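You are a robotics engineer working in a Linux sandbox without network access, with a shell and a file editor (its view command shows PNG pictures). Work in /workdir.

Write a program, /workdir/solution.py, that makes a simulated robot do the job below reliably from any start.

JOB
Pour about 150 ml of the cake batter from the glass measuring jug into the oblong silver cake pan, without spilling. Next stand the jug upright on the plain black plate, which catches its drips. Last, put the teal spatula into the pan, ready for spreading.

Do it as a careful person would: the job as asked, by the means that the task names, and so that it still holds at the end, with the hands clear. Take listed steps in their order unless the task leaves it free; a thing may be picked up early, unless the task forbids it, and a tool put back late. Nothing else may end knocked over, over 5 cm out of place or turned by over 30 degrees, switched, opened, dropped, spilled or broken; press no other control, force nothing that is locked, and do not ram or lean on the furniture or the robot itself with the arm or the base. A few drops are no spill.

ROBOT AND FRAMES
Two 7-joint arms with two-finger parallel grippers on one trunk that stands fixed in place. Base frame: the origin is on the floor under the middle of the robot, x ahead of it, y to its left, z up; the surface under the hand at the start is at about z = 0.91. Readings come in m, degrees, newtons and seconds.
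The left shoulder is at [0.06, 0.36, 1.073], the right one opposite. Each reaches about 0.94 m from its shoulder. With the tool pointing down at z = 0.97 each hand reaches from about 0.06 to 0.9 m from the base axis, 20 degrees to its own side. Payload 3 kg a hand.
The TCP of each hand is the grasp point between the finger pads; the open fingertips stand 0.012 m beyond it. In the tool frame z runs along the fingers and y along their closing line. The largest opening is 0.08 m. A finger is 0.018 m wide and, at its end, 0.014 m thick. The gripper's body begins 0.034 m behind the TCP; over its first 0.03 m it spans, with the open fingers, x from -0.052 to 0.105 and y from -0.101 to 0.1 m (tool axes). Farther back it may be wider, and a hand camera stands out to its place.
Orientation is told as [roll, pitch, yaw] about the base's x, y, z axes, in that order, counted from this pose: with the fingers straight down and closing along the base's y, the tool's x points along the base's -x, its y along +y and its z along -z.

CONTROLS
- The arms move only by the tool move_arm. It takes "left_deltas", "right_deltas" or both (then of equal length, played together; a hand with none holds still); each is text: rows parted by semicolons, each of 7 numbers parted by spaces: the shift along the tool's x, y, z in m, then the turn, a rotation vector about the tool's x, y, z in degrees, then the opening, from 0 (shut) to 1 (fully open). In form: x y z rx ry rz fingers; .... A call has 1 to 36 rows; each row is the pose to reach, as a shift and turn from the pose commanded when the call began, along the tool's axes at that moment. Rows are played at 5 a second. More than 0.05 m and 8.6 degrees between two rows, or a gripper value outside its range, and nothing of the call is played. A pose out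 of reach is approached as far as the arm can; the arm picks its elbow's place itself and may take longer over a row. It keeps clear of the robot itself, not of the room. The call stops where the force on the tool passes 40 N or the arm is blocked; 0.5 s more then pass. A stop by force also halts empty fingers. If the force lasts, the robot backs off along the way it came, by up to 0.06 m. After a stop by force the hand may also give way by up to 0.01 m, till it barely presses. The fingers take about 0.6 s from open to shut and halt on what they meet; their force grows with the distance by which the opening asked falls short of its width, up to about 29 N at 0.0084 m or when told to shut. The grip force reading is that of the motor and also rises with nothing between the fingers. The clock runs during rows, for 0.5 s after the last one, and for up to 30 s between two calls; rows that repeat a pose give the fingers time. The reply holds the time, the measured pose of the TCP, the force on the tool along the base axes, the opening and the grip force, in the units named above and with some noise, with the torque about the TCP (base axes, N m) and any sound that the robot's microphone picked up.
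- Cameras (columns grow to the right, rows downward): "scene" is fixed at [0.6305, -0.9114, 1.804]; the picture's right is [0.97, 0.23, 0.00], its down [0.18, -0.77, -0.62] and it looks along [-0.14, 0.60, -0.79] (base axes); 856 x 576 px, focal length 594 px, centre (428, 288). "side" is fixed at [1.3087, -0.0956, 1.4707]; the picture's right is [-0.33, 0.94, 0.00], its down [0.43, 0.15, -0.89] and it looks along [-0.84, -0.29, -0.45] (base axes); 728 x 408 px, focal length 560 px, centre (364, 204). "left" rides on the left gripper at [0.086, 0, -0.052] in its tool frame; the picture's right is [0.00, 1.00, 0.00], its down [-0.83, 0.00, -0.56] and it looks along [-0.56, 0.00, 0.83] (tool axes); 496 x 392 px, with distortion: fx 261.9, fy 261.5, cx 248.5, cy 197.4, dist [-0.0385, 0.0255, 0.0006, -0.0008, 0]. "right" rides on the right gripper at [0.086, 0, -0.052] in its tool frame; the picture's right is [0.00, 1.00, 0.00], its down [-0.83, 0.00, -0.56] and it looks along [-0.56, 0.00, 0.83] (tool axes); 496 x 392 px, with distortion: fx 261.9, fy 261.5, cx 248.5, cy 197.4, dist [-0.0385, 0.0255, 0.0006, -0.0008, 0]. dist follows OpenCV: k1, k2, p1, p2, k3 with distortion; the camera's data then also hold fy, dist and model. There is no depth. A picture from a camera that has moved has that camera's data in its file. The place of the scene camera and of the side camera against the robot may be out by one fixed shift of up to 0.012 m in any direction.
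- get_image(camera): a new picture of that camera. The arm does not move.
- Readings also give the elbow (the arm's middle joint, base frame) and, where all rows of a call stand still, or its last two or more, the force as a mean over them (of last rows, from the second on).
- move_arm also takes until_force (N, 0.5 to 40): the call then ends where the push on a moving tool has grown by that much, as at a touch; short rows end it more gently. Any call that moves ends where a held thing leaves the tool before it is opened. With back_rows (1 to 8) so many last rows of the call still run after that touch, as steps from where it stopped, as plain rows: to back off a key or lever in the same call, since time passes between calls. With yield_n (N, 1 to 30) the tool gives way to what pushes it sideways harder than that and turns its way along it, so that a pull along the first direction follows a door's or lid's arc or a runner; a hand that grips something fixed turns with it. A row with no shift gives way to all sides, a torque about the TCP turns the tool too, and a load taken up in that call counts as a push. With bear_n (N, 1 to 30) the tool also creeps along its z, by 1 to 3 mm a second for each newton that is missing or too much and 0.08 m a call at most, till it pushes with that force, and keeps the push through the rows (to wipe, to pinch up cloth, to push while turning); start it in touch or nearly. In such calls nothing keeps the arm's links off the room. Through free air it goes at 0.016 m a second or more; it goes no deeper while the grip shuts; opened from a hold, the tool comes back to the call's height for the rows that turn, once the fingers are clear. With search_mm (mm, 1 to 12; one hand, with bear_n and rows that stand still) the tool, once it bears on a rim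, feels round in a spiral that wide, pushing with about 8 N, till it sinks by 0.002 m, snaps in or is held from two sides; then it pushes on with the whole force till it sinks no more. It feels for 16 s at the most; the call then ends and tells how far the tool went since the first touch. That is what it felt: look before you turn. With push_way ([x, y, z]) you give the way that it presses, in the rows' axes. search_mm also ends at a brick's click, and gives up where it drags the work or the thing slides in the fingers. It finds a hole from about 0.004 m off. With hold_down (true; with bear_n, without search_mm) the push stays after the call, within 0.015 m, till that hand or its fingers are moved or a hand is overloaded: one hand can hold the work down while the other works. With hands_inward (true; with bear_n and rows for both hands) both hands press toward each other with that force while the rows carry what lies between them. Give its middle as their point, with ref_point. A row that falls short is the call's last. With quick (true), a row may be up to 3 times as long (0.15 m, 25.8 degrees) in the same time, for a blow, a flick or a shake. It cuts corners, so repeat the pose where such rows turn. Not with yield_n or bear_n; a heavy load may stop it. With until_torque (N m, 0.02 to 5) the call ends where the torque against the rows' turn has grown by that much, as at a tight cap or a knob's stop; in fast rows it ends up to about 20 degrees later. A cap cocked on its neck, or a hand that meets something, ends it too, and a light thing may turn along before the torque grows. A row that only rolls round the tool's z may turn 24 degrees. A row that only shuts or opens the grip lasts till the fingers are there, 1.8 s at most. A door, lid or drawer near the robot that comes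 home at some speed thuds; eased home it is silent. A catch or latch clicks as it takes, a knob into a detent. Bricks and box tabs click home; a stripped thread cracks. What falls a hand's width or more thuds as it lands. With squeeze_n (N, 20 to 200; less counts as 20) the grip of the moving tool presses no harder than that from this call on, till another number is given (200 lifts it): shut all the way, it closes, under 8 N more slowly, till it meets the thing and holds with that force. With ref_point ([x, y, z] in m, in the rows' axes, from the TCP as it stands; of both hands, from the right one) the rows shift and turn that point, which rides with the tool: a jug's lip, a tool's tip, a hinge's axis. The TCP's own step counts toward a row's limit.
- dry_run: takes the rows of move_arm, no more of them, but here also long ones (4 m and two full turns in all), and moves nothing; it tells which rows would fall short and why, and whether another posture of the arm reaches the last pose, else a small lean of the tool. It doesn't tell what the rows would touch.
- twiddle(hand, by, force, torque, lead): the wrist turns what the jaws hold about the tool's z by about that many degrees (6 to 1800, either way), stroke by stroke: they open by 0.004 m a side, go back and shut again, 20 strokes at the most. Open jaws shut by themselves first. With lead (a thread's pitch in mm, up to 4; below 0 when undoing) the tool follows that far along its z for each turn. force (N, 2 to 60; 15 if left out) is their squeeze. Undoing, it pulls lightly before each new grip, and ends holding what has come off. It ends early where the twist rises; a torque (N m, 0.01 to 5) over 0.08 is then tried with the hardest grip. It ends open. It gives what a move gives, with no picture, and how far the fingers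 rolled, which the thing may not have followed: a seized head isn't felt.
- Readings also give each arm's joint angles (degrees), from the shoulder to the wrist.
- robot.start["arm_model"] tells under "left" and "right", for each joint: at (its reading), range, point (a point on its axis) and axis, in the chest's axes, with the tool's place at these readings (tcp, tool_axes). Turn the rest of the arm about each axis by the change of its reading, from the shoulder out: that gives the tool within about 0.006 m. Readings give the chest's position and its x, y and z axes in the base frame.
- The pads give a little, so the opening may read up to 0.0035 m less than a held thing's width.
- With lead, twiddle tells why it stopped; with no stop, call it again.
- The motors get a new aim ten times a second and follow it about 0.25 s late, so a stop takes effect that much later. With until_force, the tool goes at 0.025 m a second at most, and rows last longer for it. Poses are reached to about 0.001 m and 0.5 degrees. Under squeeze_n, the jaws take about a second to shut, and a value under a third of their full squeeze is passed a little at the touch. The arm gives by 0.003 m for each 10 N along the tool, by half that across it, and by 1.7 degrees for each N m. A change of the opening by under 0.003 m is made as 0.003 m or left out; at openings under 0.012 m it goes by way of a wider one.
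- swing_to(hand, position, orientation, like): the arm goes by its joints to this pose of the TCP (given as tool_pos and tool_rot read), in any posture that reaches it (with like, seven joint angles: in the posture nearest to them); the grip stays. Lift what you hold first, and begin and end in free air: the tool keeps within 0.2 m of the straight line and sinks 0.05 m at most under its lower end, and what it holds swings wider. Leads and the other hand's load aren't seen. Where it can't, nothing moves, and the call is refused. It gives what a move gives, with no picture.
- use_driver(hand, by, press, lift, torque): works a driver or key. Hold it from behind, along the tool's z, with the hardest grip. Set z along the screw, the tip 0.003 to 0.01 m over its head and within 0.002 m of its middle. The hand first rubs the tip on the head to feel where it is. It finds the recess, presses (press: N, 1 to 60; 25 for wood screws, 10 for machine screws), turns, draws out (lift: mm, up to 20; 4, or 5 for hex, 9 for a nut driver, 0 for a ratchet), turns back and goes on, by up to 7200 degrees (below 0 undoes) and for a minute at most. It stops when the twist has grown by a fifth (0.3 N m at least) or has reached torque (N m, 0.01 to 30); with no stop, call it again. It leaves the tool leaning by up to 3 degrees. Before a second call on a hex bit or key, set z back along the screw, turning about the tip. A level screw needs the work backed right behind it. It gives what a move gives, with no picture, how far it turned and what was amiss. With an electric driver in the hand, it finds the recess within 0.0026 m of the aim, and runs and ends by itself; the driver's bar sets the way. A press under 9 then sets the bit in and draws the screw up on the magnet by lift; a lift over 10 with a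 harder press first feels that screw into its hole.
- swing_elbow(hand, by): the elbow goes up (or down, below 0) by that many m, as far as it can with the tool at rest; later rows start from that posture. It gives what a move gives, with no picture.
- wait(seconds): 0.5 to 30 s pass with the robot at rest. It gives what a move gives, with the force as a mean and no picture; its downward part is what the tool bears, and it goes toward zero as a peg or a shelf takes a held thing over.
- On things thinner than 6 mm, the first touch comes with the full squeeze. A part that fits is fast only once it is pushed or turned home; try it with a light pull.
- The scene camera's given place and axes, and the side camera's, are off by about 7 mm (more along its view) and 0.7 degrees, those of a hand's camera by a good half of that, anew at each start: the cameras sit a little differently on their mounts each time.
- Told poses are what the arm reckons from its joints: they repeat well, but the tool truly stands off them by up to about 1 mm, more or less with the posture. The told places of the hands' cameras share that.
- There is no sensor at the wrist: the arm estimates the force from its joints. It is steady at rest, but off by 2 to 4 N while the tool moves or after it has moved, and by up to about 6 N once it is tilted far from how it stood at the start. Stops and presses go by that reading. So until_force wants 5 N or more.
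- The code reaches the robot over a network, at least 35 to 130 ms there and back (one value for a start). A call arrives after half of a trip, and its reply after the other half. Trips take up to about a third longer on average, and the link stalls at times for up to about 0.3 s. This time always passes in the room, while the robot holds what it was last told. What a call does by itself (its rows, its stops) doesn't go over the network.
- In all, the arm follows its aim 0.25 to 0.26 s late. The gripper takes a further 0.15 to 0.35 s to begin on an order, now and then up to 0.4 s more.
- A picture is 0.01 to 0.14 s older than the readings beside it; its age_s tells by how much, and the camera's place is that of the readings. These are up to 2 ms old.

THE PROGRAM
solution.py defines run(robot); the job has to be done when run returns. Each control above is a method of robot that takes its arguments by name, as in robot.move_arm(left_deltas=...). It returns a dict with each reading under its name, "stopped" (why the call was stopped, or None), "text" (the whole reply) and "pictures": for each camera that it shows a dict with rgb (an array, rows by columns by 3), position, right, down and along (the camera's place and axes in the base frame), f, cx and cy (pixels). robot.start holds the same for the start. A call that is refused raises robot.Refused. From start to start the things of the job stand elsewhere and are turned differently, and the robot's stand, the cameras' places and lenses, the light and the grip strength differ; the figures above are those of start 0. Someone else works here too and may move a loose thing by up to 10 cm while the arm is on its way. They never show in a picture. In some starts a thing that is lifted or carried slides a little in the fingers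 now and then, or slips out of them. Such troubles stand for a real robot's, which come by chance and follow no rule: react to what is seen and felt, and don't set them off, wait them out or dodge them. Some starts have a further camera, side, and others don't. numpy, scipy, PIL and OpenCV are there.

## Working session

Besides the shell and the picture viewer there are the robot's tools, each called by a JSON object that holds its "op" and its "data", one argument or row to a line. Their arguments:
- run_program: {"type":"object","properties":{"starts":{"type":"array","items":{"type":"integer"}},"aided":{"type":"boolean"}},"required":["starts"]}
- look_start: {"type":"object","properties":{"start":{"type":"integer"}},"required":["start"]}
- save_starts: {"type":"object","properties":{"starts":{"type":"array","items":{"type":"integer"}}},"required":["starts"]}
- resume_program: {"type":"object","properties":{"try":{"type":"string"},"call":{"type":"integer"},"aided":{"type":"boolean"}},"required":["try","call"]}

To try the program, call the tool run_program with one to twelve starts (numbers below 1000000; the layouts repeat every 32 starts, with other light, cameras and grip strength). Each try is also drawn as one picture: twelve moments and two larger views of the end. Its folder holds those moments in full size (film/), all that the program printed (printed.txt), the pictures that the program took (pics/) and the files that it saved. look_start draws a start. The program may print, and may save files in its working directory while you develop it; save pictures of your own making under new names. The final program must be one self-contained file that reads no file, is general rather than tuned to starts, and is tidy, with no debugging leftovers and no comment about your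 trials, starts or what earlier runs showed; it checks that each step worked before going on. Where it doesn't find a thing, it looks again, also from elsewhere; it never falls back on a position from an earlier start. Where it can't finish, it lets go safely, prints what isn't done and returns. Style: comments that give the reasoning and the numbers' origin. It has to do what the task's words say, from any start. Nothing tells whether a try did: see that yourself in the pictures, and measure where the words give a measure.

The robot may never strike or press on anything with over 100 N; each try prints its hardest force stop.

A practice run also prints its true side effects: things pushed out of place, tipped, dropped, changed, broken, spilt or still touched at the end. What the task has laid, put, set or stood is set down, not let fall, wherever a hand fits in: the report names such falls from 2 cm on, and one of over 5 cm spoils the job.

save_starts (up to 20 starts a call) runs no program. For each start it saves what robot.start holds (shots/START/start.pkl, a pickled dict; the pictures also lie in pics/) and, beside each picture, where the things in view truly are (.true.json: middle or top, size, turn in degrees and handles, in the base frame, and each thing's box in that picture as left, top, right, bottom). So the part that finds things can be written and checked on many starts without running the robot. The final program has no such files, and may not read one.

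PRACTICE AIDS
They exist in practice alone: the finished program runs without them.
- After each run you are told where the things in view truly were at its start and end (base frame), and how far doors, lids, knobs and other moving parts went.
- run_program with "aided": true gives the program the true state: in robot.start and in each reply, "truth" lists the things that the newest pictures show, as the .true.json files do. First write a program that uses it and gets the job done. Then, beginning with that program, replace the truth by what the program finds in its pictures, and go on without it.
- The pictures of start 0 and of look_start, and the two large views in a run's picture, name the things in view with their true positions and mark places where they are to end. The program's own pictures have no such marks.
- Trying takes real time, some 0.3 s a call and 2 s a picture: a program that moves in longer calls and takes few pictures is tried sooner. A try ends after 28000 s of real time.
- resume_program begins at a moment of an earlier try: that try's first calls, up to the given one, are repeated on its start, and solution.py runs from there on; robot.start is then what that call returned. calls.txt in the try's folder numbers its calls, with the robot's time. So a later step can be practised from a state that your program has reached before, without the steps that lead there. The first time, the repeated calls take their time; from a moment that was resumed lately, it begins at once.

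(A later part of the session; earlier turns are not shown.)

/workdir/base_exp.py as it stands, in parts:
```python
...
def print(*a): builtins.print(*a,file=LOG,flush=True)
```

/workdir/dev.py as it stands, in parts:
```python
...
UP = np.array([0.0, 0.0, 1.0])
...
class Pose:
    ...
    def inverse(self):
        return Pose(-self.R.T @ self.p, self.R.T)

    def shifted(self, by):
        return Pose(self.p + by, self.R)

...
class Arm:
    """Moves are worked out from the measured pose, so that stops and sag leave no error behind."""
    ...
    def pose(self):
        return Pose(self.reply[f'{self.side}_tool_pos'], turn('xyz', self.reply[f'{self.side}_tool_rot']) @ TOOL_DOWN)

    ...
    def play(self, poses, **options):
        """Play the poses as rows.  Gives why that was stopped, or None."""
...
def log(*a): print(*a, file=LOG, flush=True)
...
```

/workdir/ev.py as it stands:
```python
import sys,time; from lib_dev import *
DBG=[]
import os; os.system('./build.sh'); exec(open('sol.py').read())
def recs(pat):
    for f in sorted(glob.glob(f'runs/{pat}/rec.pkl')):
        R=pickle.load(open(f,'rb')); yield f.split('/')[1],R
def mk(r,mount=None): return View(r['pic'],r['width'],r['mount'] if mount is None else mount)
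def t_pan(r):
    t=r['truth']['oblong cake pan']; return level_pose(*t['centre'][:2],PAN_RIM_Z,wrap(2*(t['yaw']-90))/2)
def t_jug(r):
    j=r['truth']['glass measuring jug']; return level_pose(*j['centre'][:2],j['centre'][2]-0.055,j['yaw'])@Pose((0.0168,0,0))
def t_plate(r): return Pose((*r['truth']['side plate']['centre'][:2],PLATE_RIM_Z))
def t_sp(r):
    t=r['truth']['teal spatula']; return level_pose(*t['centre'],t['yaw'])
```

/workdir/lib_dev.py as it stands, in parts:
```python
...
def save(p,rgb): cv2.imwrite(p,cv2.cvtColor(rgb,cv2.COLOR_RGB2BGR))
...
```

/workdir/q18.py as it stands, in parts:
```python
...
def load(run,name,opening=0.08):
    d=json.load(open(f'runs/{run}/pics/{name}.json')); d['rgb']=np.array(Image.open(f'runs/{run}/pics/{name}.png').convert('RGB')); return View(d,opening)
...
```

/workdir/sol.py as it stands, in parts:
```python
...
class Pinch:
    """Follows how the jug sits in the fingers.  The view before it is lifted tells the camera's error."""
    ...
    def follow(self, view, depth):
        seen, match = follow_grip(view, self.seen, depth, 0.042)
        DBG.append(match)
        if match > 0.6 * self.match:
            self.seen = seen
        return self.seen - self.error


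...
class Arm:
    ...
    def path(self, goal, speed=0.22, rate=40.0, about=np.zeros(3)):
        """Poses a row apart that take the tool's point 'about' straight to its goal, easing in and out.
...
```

View /workdir/pics/v.png

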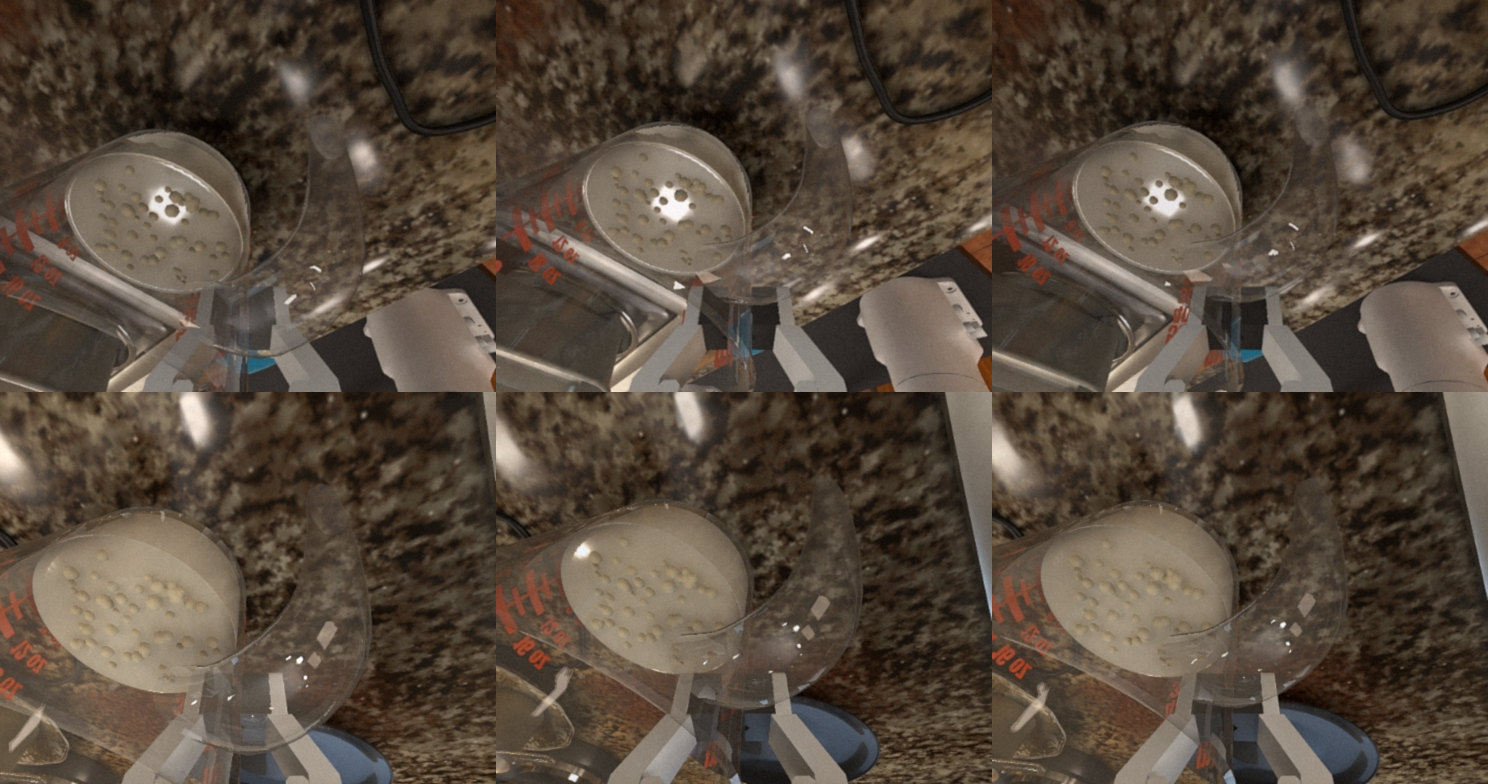

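{"op": "run_program", "data": {
  "starts": [73,74,75,76,77,78,79,80,81,83]
}}

```text
start 73: the program ran to its end; ended at 172 s after 160 calls; force stops 0; side effects: none; picture: runs/038_start73/film.png
truly, at the start (base frame, m): glass measuring jug middle [0.596, -0.458, 0.965], turned 53.0 degrees; oblong cake pan middle [0.665, -0.182, 0.953], turned 93.0 degrees; side plate middle [0.877, -0.537, 0.92], turned 69.0 degrees; teal spatula middle [0.417, -0.445, 0.915], turned 89.0 degrees; beater eject button middle [0.424, -0.695, 1.064], slid to -0.0 (shut 0.0, open 0.004); hand mixer speed slider middle [0.455, -0.693, 1.065], slid to 0.0 (shut 0.0, open 0.012); hand mixer middle [0.42, -0.704, 0.985], turned 94.0 degrees
truly, at the end (base frame, m): glass measuring jug middle [0.862, -0.544, 0.971], turned 22.0 degrees; oblong cake pan middle [0.665, -0.182, 0.953], turned 93.0 degrees; side plate middle [0.877, -0.537, 0.92], turned 69.0 degrees; teal spatula middle [0.668, -0.19, 0.933], turned 160.0 degrees; far left burner knob middle [0.535, 0.319, 0.926], turned to 0.0 degrees (shut 0.0, open 200.0)
truly, parts that move: beater eject button slides from 0 (shut) to 4 (open) mm: -0 at the start, -0 to -0 on the way, -0 at the end; hand mixer speed slider slides from 0 (shut) to 12 (open) mm: 0 at the start, 0 to 0 on the way, 0 at the end; far left burner knob turns from 0 (shut) to 200 (open) degrees: 0 at the start, 0 to 0 on the way, 0 at the end; top peninsula drawer slides from 0 (shut) to 475 (open) mm: 0 at the start, 0 to 0 on the way, 0 at the end; second peninsula drawer slides from 0 (shut) to 475 (open) mm: 0 at the start, 0 to 0 on the way, 0 at the end; oven temperature dial turns from 0 (shut) to 260 (open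) degrees: 0 at the start, 0 to 0 on the way, 0 at the end; stand mixer whisk turns from 0 (shut) to 360 (open) degrees: 0 at the start, 0 to 0 on the way, 0 at the end
Poured 150 ml.
All done.

start 74: the program ran to its end; ended at 352 s after 303 calls; force stops 0; side effects: none; picture: runs/038_start74/film.png
truly, at the start (base frame, m): glass measuring jug middle [0.592, -0.42, 0.965], turned -152.0 degrees; oblong cake pan middle [0.665, -0.132, 0.953], turned 93.0 degrees; side plate middle [0.908, -0.459, 0.92], turned 92.0 degrees; teal spatula middle [0.417, -0.394, 0.915], turned 89.0 degrees; hand mixer speed slider middle [0.455, -0.642, 1.065], slid to 0.0 (shut 0.0, open 0.012); beater eject button middle [0.424, -0.645, 1.064], slid to -0.0 (shut 0.0, open 0.004); hand mixer middle [0.42, -0.654, 0.985], turned 95.0 degrees; measuring spoon middle [0.516, -0.728, 0.929], turned -65.0 degrees; ornate teaspoon middle [0.505, -0.791, 0.931], turned -25.0 degrees
truly, at the end (base frame, m): glass measuring jug middle [0.6, -0.411, 0.965], turned -157.0 degrees; oblong cake pan middle [0.665, -0.132, 0.953], turned 93.0 degrees; side plate middle [0.908, -0.459, 0.92], turned 92.0 degrees; teal spatula middle [0.417, -0.394, 0.915], turned 89.0 degrees; hand mixer speed slider middle [0.455, -0.642, 1.065], slid to 0.0 (shut 0.0, open 0.012); hand mixer middle [0.42, -0.654, 0.985], turned 95.0 degrees; far left burner knob middle [0.535, 0.369, 0.926], turned to 0.0 degrees (shut 0.0, open 200.0); top peninsula drawer middle [0.617, -0.285, 0.777], slid to 0.0 (shut 0.0, open 0.475)
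truly, parts that move: hand mixer speed slider slides from 0 (shut) to 12 (open) mm: 0 at the start, 0 to 0 on the way, 0 at the end; beater eject button slides from 0 (shut) to 4 (open) mm: -0 at the start, -0 to -0 on the way, -0 at the end; far left burner knob turns from 0 (shut) to 200 (open) degrees: 0 at the start, 0 to 0 on the way, 0 at the end; stand mixer whisk turns from 0 (shut) to 360 (open) degrees: 0 at the start, 0 to 0 on the way, 0 at the end; top peninsula drawer slides from 0 (shut) to 475 (open) mm: 0 at the start, 0 to 0 on the way, 0 at the end; second peninsula drawer slides from 0 (shut) to 475 (open) mm: 0 at the start, 0 to 0 on the way, 0 at the end; oven temperature dial turns from 0 (shut) to 260 (open) degrees: 0 at the start, 0 to 0 on the way, 0 at the end
Trouble: the jug has slipped out of the fingers.
Trouble: the jug has slid too far in the fingers.
Trouble: the jug has slid too far in the fingers.
Trouble: the jug has slid too far in the fingers.
Trouble: the jug has slid too far in the fingers.
Trouble: the jug has slid too far in the fingers.
Not done: pouring the batter; standing the jug on the plate; putting the spatula into the pan.

start 75: the program ran to its end; ended at 164 s after 155 calls; force stops 0; side effects: none; picture: runs/038_start75/film.png
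truly, at the start (base frame, m): glass measuring jug middle [0.509, -0.445, 0.965], turned 68.0 degrees; oblong cake pan middle [0.615, -0.132, 0.953], turned 93.0 degrees; side plate middle [0.771, -0.442, 0.92], turned 57.0 degrees; teal spatula middle [0.361, -0.384, 0.915], turned 84.0 degrees; hand mixer speed slider middle [0.405, -0.642, 1.065], slid to 0.0 (shut 0.0, open 0.012); beater eject button middle [0.374, -0.645, 1.064], slid to -0.0 (shut 0.0, open 0.004); hand mixer middle [0.37, -0.654, 0.985], turned 95.0 degrees; stand mixer whisk middle [0.69, -0.847, 1.314], turned to 0.0 degrees (shut 0.0, open 360.0); measuring spoon middle [0.466, -0.728, 0.929], turned -65.0 degrees
truly, at the end (base frame, m): glass measuring jug middle [0.756, -0.449, 0.971], turned 27.0 degrees; oblong cake pan middle [0.615, -0.132, 0.953], turned 93.0 degrees; side plate middle [0.771, -0.442, 0.92], turned 57.0 degrees; teal spatula middle [0.62, -0.141, 0.933], turned 160.0 degrees; far left burner knob middle [0.485, 0.369, 0.926], turned to 0.0 degrees (shut 0.0, open 200.0); far right burner knob middle [0.583, 0.369, 0.926], turned to 0.0 degrees (shut 0.0, open 200.0)
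truly, parts that move: hand mixer speed slider slides from 0 (shut) to 12 (open) mm: 0 at the start, 0 to 0 on the way, 0 at the end; beater eject button slides from 0 (shut) to 4 (open) mm: -0 at the start, -0 to -0 on the way, -0 at the end; stand mixer whisk turns from 0 (shut) to 360 (open) degrees: 0 at the start, 0 to 0 on the way, 0 at the end; far left burner knob turns from 0 (shut) to 200 (open) degrees: 0 at the start, 0 to 0 on the way, 0 at the end; far right burner knob turns from 0 (shut) to 200 (open) degrees: 0 at the start, 0 to 0 on the way, 0 at the end; top peninsula drawer slides from 0 (shut) to 475 (open) mm: 0 at the start, 0 to 0 on the way, 0 at the end; oven temperature dial turns from 0 (shut) to 260 (open) degrees: 0 at the start, 0 to 0 on the way, 0 at the end; second peninsula drawer slides from 0 (shut) to 475 (open) mm: 0 at the start, 0 to 0 on the way, 0 at the end
Poured 149 ml.
All done.

start 76: the program ran to its end; ended at 157 s after 156 calls; force stops 0; side effects: none; picture: runs/038_start76/film.png
truly, at the start (base frame, m): glass measuring jug middle [0.581, -0.466, 0.965], turned -43.0 degrees; oblong cake pan middle [0.665, -0.182, 0.953], turned 93.0 degrees; side plate middle [0.861, -0.484, 0.92], turned 14.0 degrees; teal spatula middle [0.417, -0.444, 0.915], turned 89.0 degrees; hand mixer speed slider middle [0.455, -0.692, 1.065], slid to 0.0 (shut 0.0, open 0.012); beater eject button middle [0.424, -0.695, 1.064], slid to -0.0 (shut 0.0, open 0.004); hand mixer middle [0.42, -0.704, 0.985], turned 95.0 degrees; measuring spoon middle [0.516, -0.778, 0.929], turned -65.0 degrees; ornate teaspoon middle [0.505, -0.841, 0.931], turned -25.0 degrees
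truly, at the end (base frame, m): glass measuring jug middle [0.846, -0.491, 0.971], turned 25.0 degrees; oblong cake pan middle [0.665, -0.182, 0.953], turned 93.0 degrees; side plate middle [0.861, -0.484, 0.92], turned 14.0 degrees; teal spatula middle [0.667, -0.191, 0.933], turned 157.0 degrees
truly, parts that move: hand mixer speed slider slides from 0 (shut) to 12 (open) mm: 0 at the start, 0 to 0 on the way, 0 at the end; beater eject button slides from 0 (shut) to 4 (open) mm: -0 at the start, -0 to -0 on the way, -0 at the end; far left burner knob turns from 0 (shut) to 200 (open) degrees: 0 at the start, 0 to 0 on the way, 0 at the end; top peninsula drawer slides from 0 (shut) to 475 (open) mm: 0 at the start, 0 to 0 on the way, 0 at the end; second peninsula drawer slides from 0 (shut) to 475 (open) mm: 0 at the start, 0 to 0 on the way, 0 at the end; oven temperature dial turns from 0 (shut) to 260 (open) degrees: 0 at the start, 0 to 0 on the way, 0 at the end; stand mixer whisk turns from 0 (shut) to 360 (open) degrees: 0 at the start, 0 to 0 on the way, 0 at the end
Poured 149 ml.
All done.

start 77: the program ran to its end; ended at 159 s after 147 calls; force stops 0; side effects: none; picture: runs/038_start77/film.png
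truly, at the start (base frame, m): glass measuring jug middle [0.515, -0.483, 0.965], turned 15.0 degrees; oblong cake pan middle [0.615, -0.132, 0.953], turned 93.0 degrees; side plate middle [0.782, -0.42, 0.92], turned -167.0 degrees; teal spatula middle [0.367, -0.395, 0.915], turned 89.0 degrees; beater eject button middle [0.374, -0.645, 1.064], slid to -0.0 (shut 0.0, open 0.004); hand mixer speed slider middle [0.405, -0.643, 1.065], slid to 0.0 (shut 0.0, open 0.012); hand mixer middle [0.37, -0.654, 0.985], turned 94.0 degrees
truly, at the end (base frame, m): glass measuring jug middle [0.767, -0.429, 0.971], turned 29.0 degrees; oblong cake pan middle [0.615, -0.132, 0.953], turned 93.0 degrees; side plate middle [0.782, -0.42, 0.92], turned -167.0 degrees; teal spatula middle [0.62, -0.14, 0.933], turned 160.0 degrees; far left burner knob middle [0.485, 0.369, 0.926], turned to 0.0 degrees (shut 0.0, open 200.0); far right burner knob middle [0.583, 0.369, 0.926], turned to 0.0 degrees (shut 0.0, open 200.0)
truly, parts that move: beater eject button slides from 0 (shut) to 4 (open) mm: -0 at the start, -0 to -0 on the way, -0 at the end; hand mixer speed slider slides from 0 (shut) to 12 (open) mm: 0 at the start, 0 to 0 on the way, 0 at the end; far left burner knob turns from 0 (shut) to 200 (open) degrees: 0 at the start, 0 to 0 on the way, 0 at the end; far right burner knob turns from 0 (shut) to 200 (open) degrees: 0 at the start, 0 to 0 on the way, 0 at the end; top peninsula drawer slides from 0 (shut) to 475 (open) mm: 0 at the start, 0 to 0 on the way, 0 at the end; second peninsula drawer slides from 0 (shut) to 475 (open) mm: 0 at the start, 0 to 0 on the way, 0 at the end; oven temperature dial turns from 0 (shut) to 260 (open) degrees: 0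 at the start, 0 to 0 on the way, 0 at the end
Poured 150 ml.
All done.

start 78: the program ran to its end; ended at 165 s after 163 calls; force stops 0; side effects: none; picture: runs/038_start78/film.png
truly, at the start (base frame, m): glass measuring jug middle [0.603, -0.417, 0.965], turned -7.0 degrees; oblong cake pan middle [0.665, -0.132, 0.953], turned 93.0 degrees; side plate middle [0.885, -0.451, 0.92], turned -135.0 degrees; teal spatula middle [0.417, -0.395, 0.915], turned 89.0 degrees; beater eject button middle [0.424, -0.645, 1.064], slid to -0.0 (shut 0.0, open 0.004); hand mixer speed slider middle [0.455, -0.643, 1.065], slid to 0.0 (shut 0.0, open 0.012); hand mixer middle [0.42, -0.654, 0.985], turned 94.0 degrees
truly, at the end (base frame, m): glass measuring jug middle [0.871, -0.457, 0.971], turned 28.0 degrees; oblong cake pan middle [0.665, -0.132, 0.953], turned 93.0 degrees; side plate middle [0.885, -0.451, 0.92], turned -135.0 degrees; teal spatula middle [0.669, -0.14, 0.933], turned 160.0 degrees; far left burner knob middle [0.535, 0.369, 0.926], turned to 0.0 degrees (shut 0.0, open 200.0)
truly, parts that move: beater eject button slides from 0 (shut) to 4 (open) mm: -0 at the start, -0 to -0 on the way, -0 at the end; hand mixer speed slider slides from 0 (shut) to 12 (open) mm: 0 at the start, 0 to 0 on the way, 0 at the end; far left burner knob turns from 0 (shut) to 200 (open) degrees: 0 at the start, 0 to 0 on the way, 0 at the end; stand mixer whisk turns from 0 (shut) to 360 (open) degrees: 0 at the start, 0 to 0 on the way, 0 at the end; top peninsula drawer slides from 0 (shut) to 475 (open) mm: 0 at the start, 0 to 0 on the way, 0 at the end; second peninsula drawer slides from 0 (shut) to 475 (open) mm: 0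 at the start, 0 to 0 on the way, 0 at the end
Poured 151 ml.
All done.

start 79: the program ran to its end; ended at 176 s after 153 calls; force stops 0; side effects: none; picture: runs/038_start79/film.png
truly, at the start (base frame, m): glass measuring jug middle [0.581, -0.42, 0.965], turned 56.0 degrees; oblong cake pan middle [0.665, -0.132, 0.953], turned 93.0 degrees; side plate middle [0.838, -0.456, 0.92], turned 30.0 degrees; teal spatula middle [0.42, -0.404, 0.915], turned -87.0 degrees; beater eject button middle [0.424, -0.645, 1.064], slid to -0.0 (shut 0.0, open 0.004); hand mixer speed slider middle [0.455, -0.643, 1.065], slid to 0.0 (shut 0.0, open 0.012); hand mixer middle [0.42, -0.654, 0.985], turned 94.0 degrees; milk pan middle [0.74, 0.165, 0.973], turned -135.0 degrees
truly, at the end (base frame, m): glass measuring jug middle [0.826, -0.466, 0.971], turned 27.0 degrees; oblong cake pan middle [0.665, -0.132, 0.953], turned 93.0 degrees; side plate middle [0.838, -0.456, 0.92], turned 30.0 degrees; teal spatula middle [0.668, -0.122, 0.933], turned -154.0 degrees; far left burner knob middle [0.535, 0.369, 0.926], turned to 0.0 degrees (shut 0.0, open 200.0)
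truly, parts that move: beater eject button slides from 0 (shut) to 4 (open) mm: -0 at the start, -0 to -0 on the way, -0 at the end; hand mixer speed slider slides from 0 (shut) to 12 (open) mm: 0 at the start, 0 to 0 on the way, 0 at the end; far left burner knob turns from 0 (shut) to 200 (open) degrees: 0 at the start, 0 to 0 on the way, 0 at the end; top peninsula drawer slides from 0 (shut) to 475 (open) mm: 0 at the start, 0 to 0 on the way, 0 at the end; second peninsula drawer slides from 0 (shut) to 475 (open) mm: 0 at the start, 0 to 0 on the way, 0 at the end; stand mixer whisk turns from 0 (shut) to 360 (open) degrees: 0 at the start, 0 to 0 on the way, 0 at the end
Poured 150 ml.
All done.

start 80: the program ran to its end; ended at 163 s after 170 calls; force stops 0; side effects: none; picture: runs/038_start80/film.png
truly, at the start (base frame, m): glass measuring jug middle [0.624, -0.506, 0.965], turned -94.0 degrees; oblong cake pan middle [0.715, -0.182, 0.953], turned 93.0 degrees; side plate middle [0.874, -0.508, 0.92], turned 118.0 degrees; teal spatula middle [0.467, -0.444, 0.915], turned 89.0 degrees; hand mixer speed slider middle [0.505, -0.692, 1.065], slid to 0.0 (shut 0.0, open 0.012); hand mixer middle [0.47, -0.704, 0.985], turned 95.0 degrees
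truly, at the end (base frame, m): glass measuring jug middle [0.86, -0.516, 0.971], turned 24.0 degrees; oblong cake pan middle [0.715, -0.182, 0.953], turned 93.0 degrees; side plate middle [0.874, -0.508, 0.92], turned 118.0 degrees; teal spatula middle [0.715, -0.187, 0.933], turned 161.0 degrees; far left burner knob middle [0.585, 0.319, 0.926], turned to 0.0 degrees (shut 0.0, open 200.0)
truly, parts that move: hand mixer speed slider slides from 0 (shut) to 12 (open) mm: 0 at the start, 0 to 0 on the way, 0 at the end; far left burner knob turns from 0 (shut) to 200 (open) degrees: 0 at the start, 0 to 0 on the way, 0 at the end; stand mixer whisk turns from 0 (shut) to 360 (open) degrees: 0 at the start, 0 to 0 on the way, 0 at the end; top peninsula drawer slides from 0 (shut) to 475 (open) mm: 0 at the start, 0 to 0 on the way, 0 at the end; second peninsula drawer slides from 0 (shut) to 475 (open) mm: 0 at the start, 0 to 0 on the way, 0 at the end; oven temperature dial turns from 0 (shut) to 260 (open) degrees: 0 at the start, 0 to 0 on the way, 0 at the end
Poured 152 ml.
All done.

start 81: the program ran to its end; ended at 277 s after 291 calls; force stops 0; side effects: spatula was dropped, not set down; teal spatula was let fall 12 cm into its place; picture: runs/038_start81/film.png
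truly, at the start (base frame, m): glass measuring jug middle [0.567, -0.409, 0.965], turned 71.0 degrees; oblong cake pan middle [0.665, -0.132, 0.953], turned 93.0 degrees; side plate middle [0.883, -0.422, 0.92], turned 174.0 degrees; teal spatula middle [0.424, -0.365, 0.915], turned 91.0 degrees; hand mixer speed slider middle [0.455, -0.642, 1.065], slid to 0.0 (shut 0.0, open 0.012); beater eject button middle [0.424, -0.645, 1.064], slid to -0.0 (shut 0.0, open 0.004); hand mixer middle [0.42, -0.654, 0.985], turned 95.0 degrees; measuring spoon middle [0.516, -0.728, 0.929], turned -65.0 degrees
truly, at the end (base frame, m): glass measuring jug middle [0.868, -0.433, 0.971], turned 29.0 degrees; oblong cake pan middle [0.665, -0.132, 0.953], turned 93.0 degrees; side plate middle [0.883, -0.422, 0.92], turned 174.0 degrees; teal spatula middle [0.501, -0.321, 0.92], turned 114.0 degrees; hand mixer speed slider middle [0.455, -0.642, 1.065], slid to 0.0 (shut 0.0, open 0.012); beater eject button middle [0.424, -0.645, 1.064], slid to -0.0 (shut 0.0, open 0.004); hand mixer middle [0.42, -0.654, 0.985], turned 95.0 degrees; far left burner knob middle [0.535, 0.369, 0.926], turned to 0.0 degrees (shut 0.0, open 200.0)
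truly, parts that move: hand mixer speed slider slides from 0 (shut) to 12 (open) mm: 0 at the start, 0 to 0 on the way, 0 at the end; beater eject button slides from 0 (shut) to 4 (open) mm: -0 at the start, -0 to -0 on the way, -0 at the end; far left burner knob turns from 0 (shut) to 200 (open) degrees: 0 at the start, 0 to 0 on the way, 0 at the end; stand mixer whisk turns from 0 (shut) to 360 (open) degrees: 0 at the start, 0 to 0 on the way, 0 at the end; top peninsula drawer slides from 0 (shut) to 475 (open) mm: 0 at the start, 0 to 0 on the way, 0 at the end; second peninsula drawer slides from 0 (shut) to 475 (open) mm: 0 at the start, 0 to 0 on the way, 0 at the end; oven temperature dial turns from 0 (shut) to 260 (open) degrees: 0 at the start, 0 to 0 on the way, 0 at the end
Trouble: the jug is not where it seemed to be.
Poured 148 ml.
Trouble: the spatula has slipped out of the fingers.
Trouble: there is no room for the hand beside the pan.
Trouble: there is no room for the hand beside the pan.
Trouble: there is no room for the hand beside the pan.
Trouble: there is no room for the hand beside the pan.
Trouble: there is no room for the hand beside the pan.
Not done: putting the spatula into the pan.

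start 83: the program ran to its end; ended at 170 s after 158 calls; force stops 0; side effects: none; picture: runs/038_start83/film.png
truly, at the start (base frame, m): glass measuring jug middle [0.608, -0.377, 0.965], turned 9.0 degrees; oblong cake pan middle [0.665, -0.132, 0.953], turned 93.0 degrees; side plate middle [0.875, -0.48, 0.92], turned -116.0 degrees; teal spatula middle [0.417, -0.395, 0.915], turned 89.0 degrees; beater eject button middle [0.424, -0.645, 1.064], slid to -0.0 (shut 0.0, open 0.004); hand mixer speed slider middle [0.455, -0.643, 1.065], slid to 0.0 (shut 0.0, open 0.012); hand mixer middle [0.42, -0.654, 0.985], turned 94.0 degrees; measuring spoon middle [0.516, -0.729, 0.929], turned -65.0 degrees
truly, at the end (base frame, m): glass measuring jug middle [0.86, -0.487, 0.971], turned 26.0 degrees; oblong cake pan middle [0.665, -0.132, 0.953], turned 93.0 degrees; side plate middle [0.875, -0.48, 0.92], turned -116.0 degrees; teal spatula middle [0.666, -0.141, 0.933], turned 160.0 degrees; far left burner knob middle [0.535, 0.369, 0.926], turned to 0.0 degrees (shut 0.0, open 200.0)
truly, parts that move: beater eject button slides from 0 (shut) to 4 (open) mm: -0 at the start, -0 to -0 on the way, -0 at the end; hand mixer speed slider slides from 0 (shut) to 12 (open) mm: 0 at the start, 0 to 0 on the way, 0 at the end; far left burner knob turns from 0 (shut) to 200 (open) degrees: 0 at the start, 0 to 0 on the way, 0 at the end; top peninsula drawer slides from 0 (shut) to 475 (open) mm: 0 at the start, 0 to 0 on the way, 0 at the end; stand mixer whisk turns from 0 (shut) to 360 (open) degrees: 0 at the start, 0 to 0 on the way, 0 at the end; second peninsula drawer slides from 0 (shut) to 475 (open) mm: 0 at the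 start, 0 to 0 on the way, 0 at the end
Poured 151 ml.
All done.
```

```bash
cd /workdir && cat > q26.py <<'EOF'
from q18 import *
import glob,os,sys
run=sys.argv[1]; names=[os.path.basename(f)[:-4] for f in sorted(glob.glob(f'runs/{run}/pics/*_right.png'))][1:]
vs=[load(run,n,0.004) for n in names]
for k in [i for i in range(len(vs)) if vs[i].tool.p[2]<0.995 and i+1<len(vs) and abs(vs[i+1].tool.p[2]-1.003)<0.004]:
    P=max((Pinch(vs[k],b,0.045) for b in (34,-34)),key=lambda P:P.match); print(run,names[k],P.seen.round(3),round(P.match,2),end=' ')
    for n,v in list(zip(names,vs))[k+1:k+7]:
        seat=P.follow(v,0.045)
        if DBG[-1]>0.25: print('| z%.3f %.1f'%(v.tool.p[2],1000*seat[1]),end=' ')
    print()
EOF
python3 q26.py 038_start74; sed -n 26,42p runs/038_start74/calls.txt | tr '\n' ';'; python3 - <<'EOF'
from PIL import Image
import numpy as np, glob
fs=sorted(glob.glob('/workdir/runs/038_start81/pics/*_right.png'))[-4:-1]
a=np.hstack([np.array(Image.open(f).convert('RGB')) for f in fs]); Image.fromarray(a).save('/workdir/pics/v.png')
EOF
```

```text
038_start74 040_right [-3.1707e+01 -3.0000e-03 -1.7970e+00] 0.69 | z1.003 1.4 
038_start74 101_right [-3.2276e+01 -2.0000e-03 -1.1590e+00] 0.7 | z1.003 1.4 | z1.106 1.9 | z1.106 27.9 | z1.132 28.6 | z1.133 28.8 | z1.032 29.0 
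038_start74 166_right [-3.1574e+01 -2.0000e-03 -1.8570e+00] 0.72 | z1.003 1.3 | z1.106 27.5 | z1.106 27.8 | z1.106 28.1 | z1.031 28.6 
038_start74 220_right [ 3.2739e+01  4.0000e-03 -1.7820e+00] 0.31 | z1.004 16.3 | z1.003 16.2 | z1.004 16.4 | z1.019 16.7 
038_start74 272_right [ 3.3359e+01  2.0000e-03 -1.4630e+00] 0.44 | z1.003 0.6 | z1.105 28.7 | z1.105 28.6 | z1.104 28.5 | z1.031 28.3 
038_start74 326_right [ 3.3061e+01  3.0000e-03 -1.8350e+00] 0.39 | z1.004 17.0 | z1.003 17.0 | z1.003 16.9 
26 20.9 s dry_run;27 23.8 s move_arm;28 23.9 s get_image;29 28.2 s move_arm;30 29.0 s move_arm;31 29.1 s get_image;32 33.3 s move_arm;33 35.5 s move_arm;34 35.6 s get_image;35 37.5 s move_arm;36 37.6 s get_image;37 40.2 s move_arm;38 41.0 s move_arm;39 43.3 s move_arm;40 44.9 s move_arm;41 46.2 s move_arm;42 47.0 s move_arm;
```

View /workdir/pics/v.png

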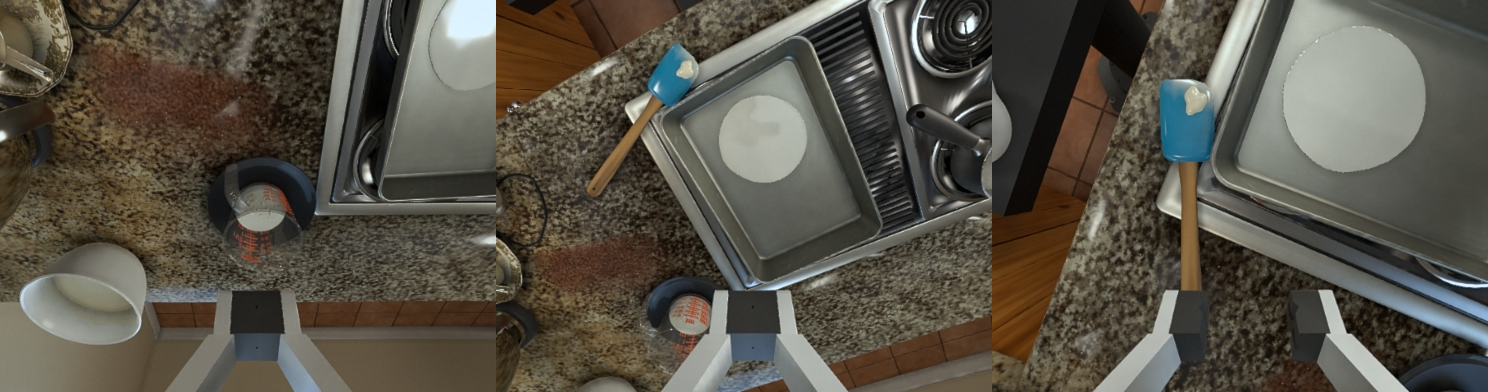

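```bash
cd /workdir && cat > dev_hold.py <<'EOF'

def _run(robot):
    a = Arm(robot, 'right'); a.opening = 0.0
    def show(tag):
        r = a.reply; t = {t['name']: t for t in robot.get_image(camera='right')['truth']}['glass measuring jug']
        log(tag, r['time'], 'z %.3f' % a.pose.p[2], 'w', a.width, 'g', r['right_grip_force'], 'F', r['right_wrist_force'], 'T', r['right_ft_torque'], 'in hand', (1000 * a.pose.inverse()(t['centre'])).round(0), 'tilt', t['tilt'], (r['stopped'] or '')[-75:-40])
    show('start')
    base = a.pose
    # margin against acceleration: jerk the jug up and down by 10 mm, close over the counter
    for k in range(3):
        a.play([base.shifted(0.012 * UP), base.shifted(-0.006 * UP)] * 3 + [base]); show('jerk')
    # margin against a weaker squeeze
    a.play([base.shifted(-0.007 * UP)] * 2); show('low')
    for opening in (0.0005, 0.0, 0.0015, 0.0, 0.0025):
        a.opening = opening; a.play([base.shifted(-0.007 * UP)] * 8); show('opening %.4f' % opening)
EOF
cat dev.py dev_hold.py > solution.py; grep -h "^jug" runs/02[2-6]*/log.txt | sed -E 's/.* V ([0-9]+) .*/\1/' | sort -n | tr '\n' ' '
```

```text
113 217 223 224 226 230 232 235 235 235 235 236 237 240 242 243 254 261 263 264 266 269 269 272 301 
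```

{"op": "resume_program", "data": {
  "try": "038_start74",
  "call": 36,
  "aided": true
}}

```text
start 74: the program ran to its end; ended at 59 s after 19 calls; force stops 0; side effects: measuring jug is still touched; picture: runs/039_start74/film.png
truly, at the start (base frame, m): glass measuring jug middle [0.592, -0.42, 0.965], turned -152.0 degrees; oblong cake pan middle [0.665, -0.132, 0.953], turned 93.0 degrees; side plate middle [0.908, -0.459, 0.92], turned 92.0 degrees; teal spatula middle [0.417, -0.394, 0.915], turned 89.0 degrees; hand mixer speed slider middle [0.455, -0.642, 1.065], slid to 0.0 (shut 0.0, open 0.012); beater eject button middle [0.424, -0.645, 1.064], slid to -0.0 (shut 0.0, open 0.004); hand mixer middle [0.42, -0.654, 0.985], turned 95.0 degrees; measuring spoon middle [0.516, -0.728, 0.929], turned -65.0 degrees; ornate teaspoon middle [0.505, -0.791, 0.931], turned -25.0 degrees
truly, at the end (base frame, m): glass measuring jug middle [0.593, -0.421, 0.965], turned -152.0 degrees; oblong cake pan middle [0.665, -0.132, 0.953], turned 93.0 degrees; side plate middle [0.908, -0.459, 0.92], turned 92.0 degrees; teal spatula middle [0.417, -0.394, 0.915], turned 89.0 degrees; top peninsula drawer middle [0.617, -0.285, 0.777], slid to 0.0 (shut 0.0, open 0.475); hand mixer speed slider middle [0.455, -0.642, 1.065], slid to 0.0 (shut 0.0, open 0.012); hand mixer middle [0.42, -0.654, 0.985], turned 95.0 degrees; measuring spoon middle [0.516, -0.728, 0.929], turned -65.0 degrees; large measuring cup middle [0.624, -0.753, 0.942], turned 61.0 degrees; leaf-patterned plate middle [0.586, -0.772, 0.922], turned 100.0 degrees; ornate teaspoon middle [0.505, -0.791, 0.931], turned -25.0 degrees; second peninsula drawer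 middle [0.617, -0.285, 0.625], slid to 0.0 (shut 0.0, open 0.475); steel mixer bowl middle [0.732, -0.816, 1.029], turned 109.0 degrees; steel beater middle [0.505, -0.778, 0.942], turned 11.0 degrees; steel beater middle [0.54, -0.791, 0.946], turned 94.0 degrees; far left burner knob middle [0.535, 0.369, 0.926], turned to 0.0 degrees (shut 0.0, open 200.0)
truly, parts that move: hand mixer speed slider slides from 0 (shut) to 12 (open) mm: 0 at the start, 0 to 0 on the way, 0 at the end; beater eject button slides from 0 (shut) to 4 (open) mm: -0 at the start, -0 to -0 on the way, -0 at the end; far left burner knob turns from 0 (shut) to 200 (open) degrees: 0 at the start, 0 to 0 on the way, 0 at the end; stand mixer whisk turns from 0 (shut) to 360 (open) degrees: 0 at the start, 0 to 0 on the way, 0 at the end; top peninsula drawer slides from 0 (shut) to 475 (open) mm: 0 at the start, 0 to 0 on the way, 0 at the end; second peninsula drawer slides from 0 (shut) to 475 (open) mm: 0 at the start, 0 to 0 on the way, 0 at the end
```

```bash
cd /workdir && cp final_037.py solution.py; cut -c1-200 runs/039_start74/log.txt
```

```text
start 37.6 z 1.002 w 0.0036 g 24.0 F [0.2, 1.6, -6.9] T [-0.14, -0.47, 0.02] in hand [ 10. -36.  26.] tilt 2 
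jerk 39.8 z 1.004 w 0.0036 g 24.3 F [-1.2, 1.8, -3.2] T [0.02, 0.02, -0.02] in hand [  9. -37.  43.] tilt 1 
jerk 41.9 z 1.004 w 0.0036 g 24.3 F [1.1, 1.8, 0.2] T [-0.09, 0.18, 0.06] in hand [ 10. -36.  42.] tilt 0 
jerk 44.1 z 1.003 w 0.0038 g 23.5 F [0.7, 2.0, 0.3] T [-0.13, 0.33, 0.06] in hand [  9. -37.  42.] tilt 0 
low 45.2 z 1.002 w 0.004 g 24.4 F [-0.4, 3.8, 13.0] T [-0.15, 0.4, 0.06] in hand [  9. -38.  42.] tilt 0 
opening 0.0005 47.5 z 1.002 w 0.004 g 24.2 F [-1.6, 2.5, 26.0] T [-0.08, 0.46, 0.0] in hand [  9. -37.  41.] tilt 0 
opening 0.0000 49.9 z 0.995 w 0.0042 g 24.4 F [-2.2, 2.9, 27.2] T [0.02, 0.45, 0.08] in hand [  9. -37.  34.] tilt 0 
opening 0.0015 52.2 z 0.995 w 0.004 g 24.4 F [-2.3, 2.6, 26.3] T [-0.04, 0.44, -0.01] in hand [  9. -37.  35.] tilt 0 
opening 0.0000 54.6 z 0.995 w 0.004 g 23.7 F [-2.4, 2.7, 26.4] T [0.04, 0.46, -0.04] in hand [  9. -37.  35.] tilt 0 
opening 0.0025 58.4 z 0.995 w 0.004 g 23.8 F [-0.1, -1.7, 24.0] T [0.16, 0.43, 0.02] in hand [ 10. -37.  34.] tilt 0 
```

```bash
cd /workdir; ls; wc -l src/*; cat build.sh; cat ed.py
```

```text
T.npy
__pycache__
base_exp.py
build.sh
cams3.pkl
dev.py
dev_drag.py
dev_drop.py
dev_grip.py
dev_hold.py
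dev_level.py
dev_rec.py
dev_sp.py
dev_sp2.py
dev_truth.py
e1.py
e10.py
e11.py
e2.py
e3.py
e4.py
e5.py
e6.py
e7.py
e8.py
e9.py
ed.py
ev.py
f1.py
f2.py
final.py
final_025.py
final_031.py
final_032.py
final_037.py
fix1.py
fix2.py
fix3.py
fix4.py
fix5.py
g1.py
g2.py
g3.py
g4.py
g5.py
h1.py
h2.py
lib_dev.py
m1.py
m2.py
m3.py
m4.py
m5.py
o1.txt
o2.txt
pics
q1.py
q10.py
q11.py
q12.py
q13.py
q14.py
q15.py
q16.py
q17.py
q18.py
q19.py
q2.py
q20.py
q21.py
q22.py
q23.py
q24.py
q25.py
q26.py
q3.py
q4.py
q5.py
q6.py
q7.py
q8.py
q9.py
runs
sets.pkl
shots
show.sh
slope_lib.py
sol.py
solution.py
src
src_old19
src_old23
src_old26
src_old31
start0
t1.py
t10.py
t11.py
t12.py
t13.py
t14.py
t15.py
t2.py
t3.py
t4.py
t5.py
t6.py
t7.py
t8.py
t9.py
tidy1.py
tidy2.py
tidy3.py
tmp_tail.py
v1.py
v2.py
v3.py
viz.py
   83 src/a_head.py
  230 src/b_view.py
  229 src/c_jug.py
  198 src/d_things.py
  121 src/e_arm.py
  503 src/f_job.py
 1364 total
#!/bin/bash
# sol.py: sources as they are; dev.py: with recorder; final.py: without logging lines
cd /workdir; python3 - <<'PY'
import glob,re
s='\n\n\n'.join(open(f).read().strip('\n') for f in sorted(glob.glob('src/[a-z]_*.py')))+'\n'
open('sol.py','w').write(s)
open('dev.py','w').write(s+open('dev_rec.py').read())
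open('final.py','w').write(''.join(l for l in s.splitlines(True) if not re.match(r'\s*(log\(|log_grip\(|DBG\.)',l)))
PY
def sub(f,a,b,n=1):
    s=open(f).read(); assert s.count(a)>=1,(f,a); 
    if n==1: assert s.count(a)==1,(f,a,s.count(a))
    open(f,'w').write(s.replace(a,b))
def between(f,a,b,new):
    s=open(f).read(); i=s.index(a); k=s.index(b,i); open(f,'w').write(s[:i]+new+s[k:])
h='src/a_head.py'; v='src/b_view.py'; c='src/c_jug.py'; d='src/d_things.py'; j='src/f_job.py'; e='src/e_arm.py'
```

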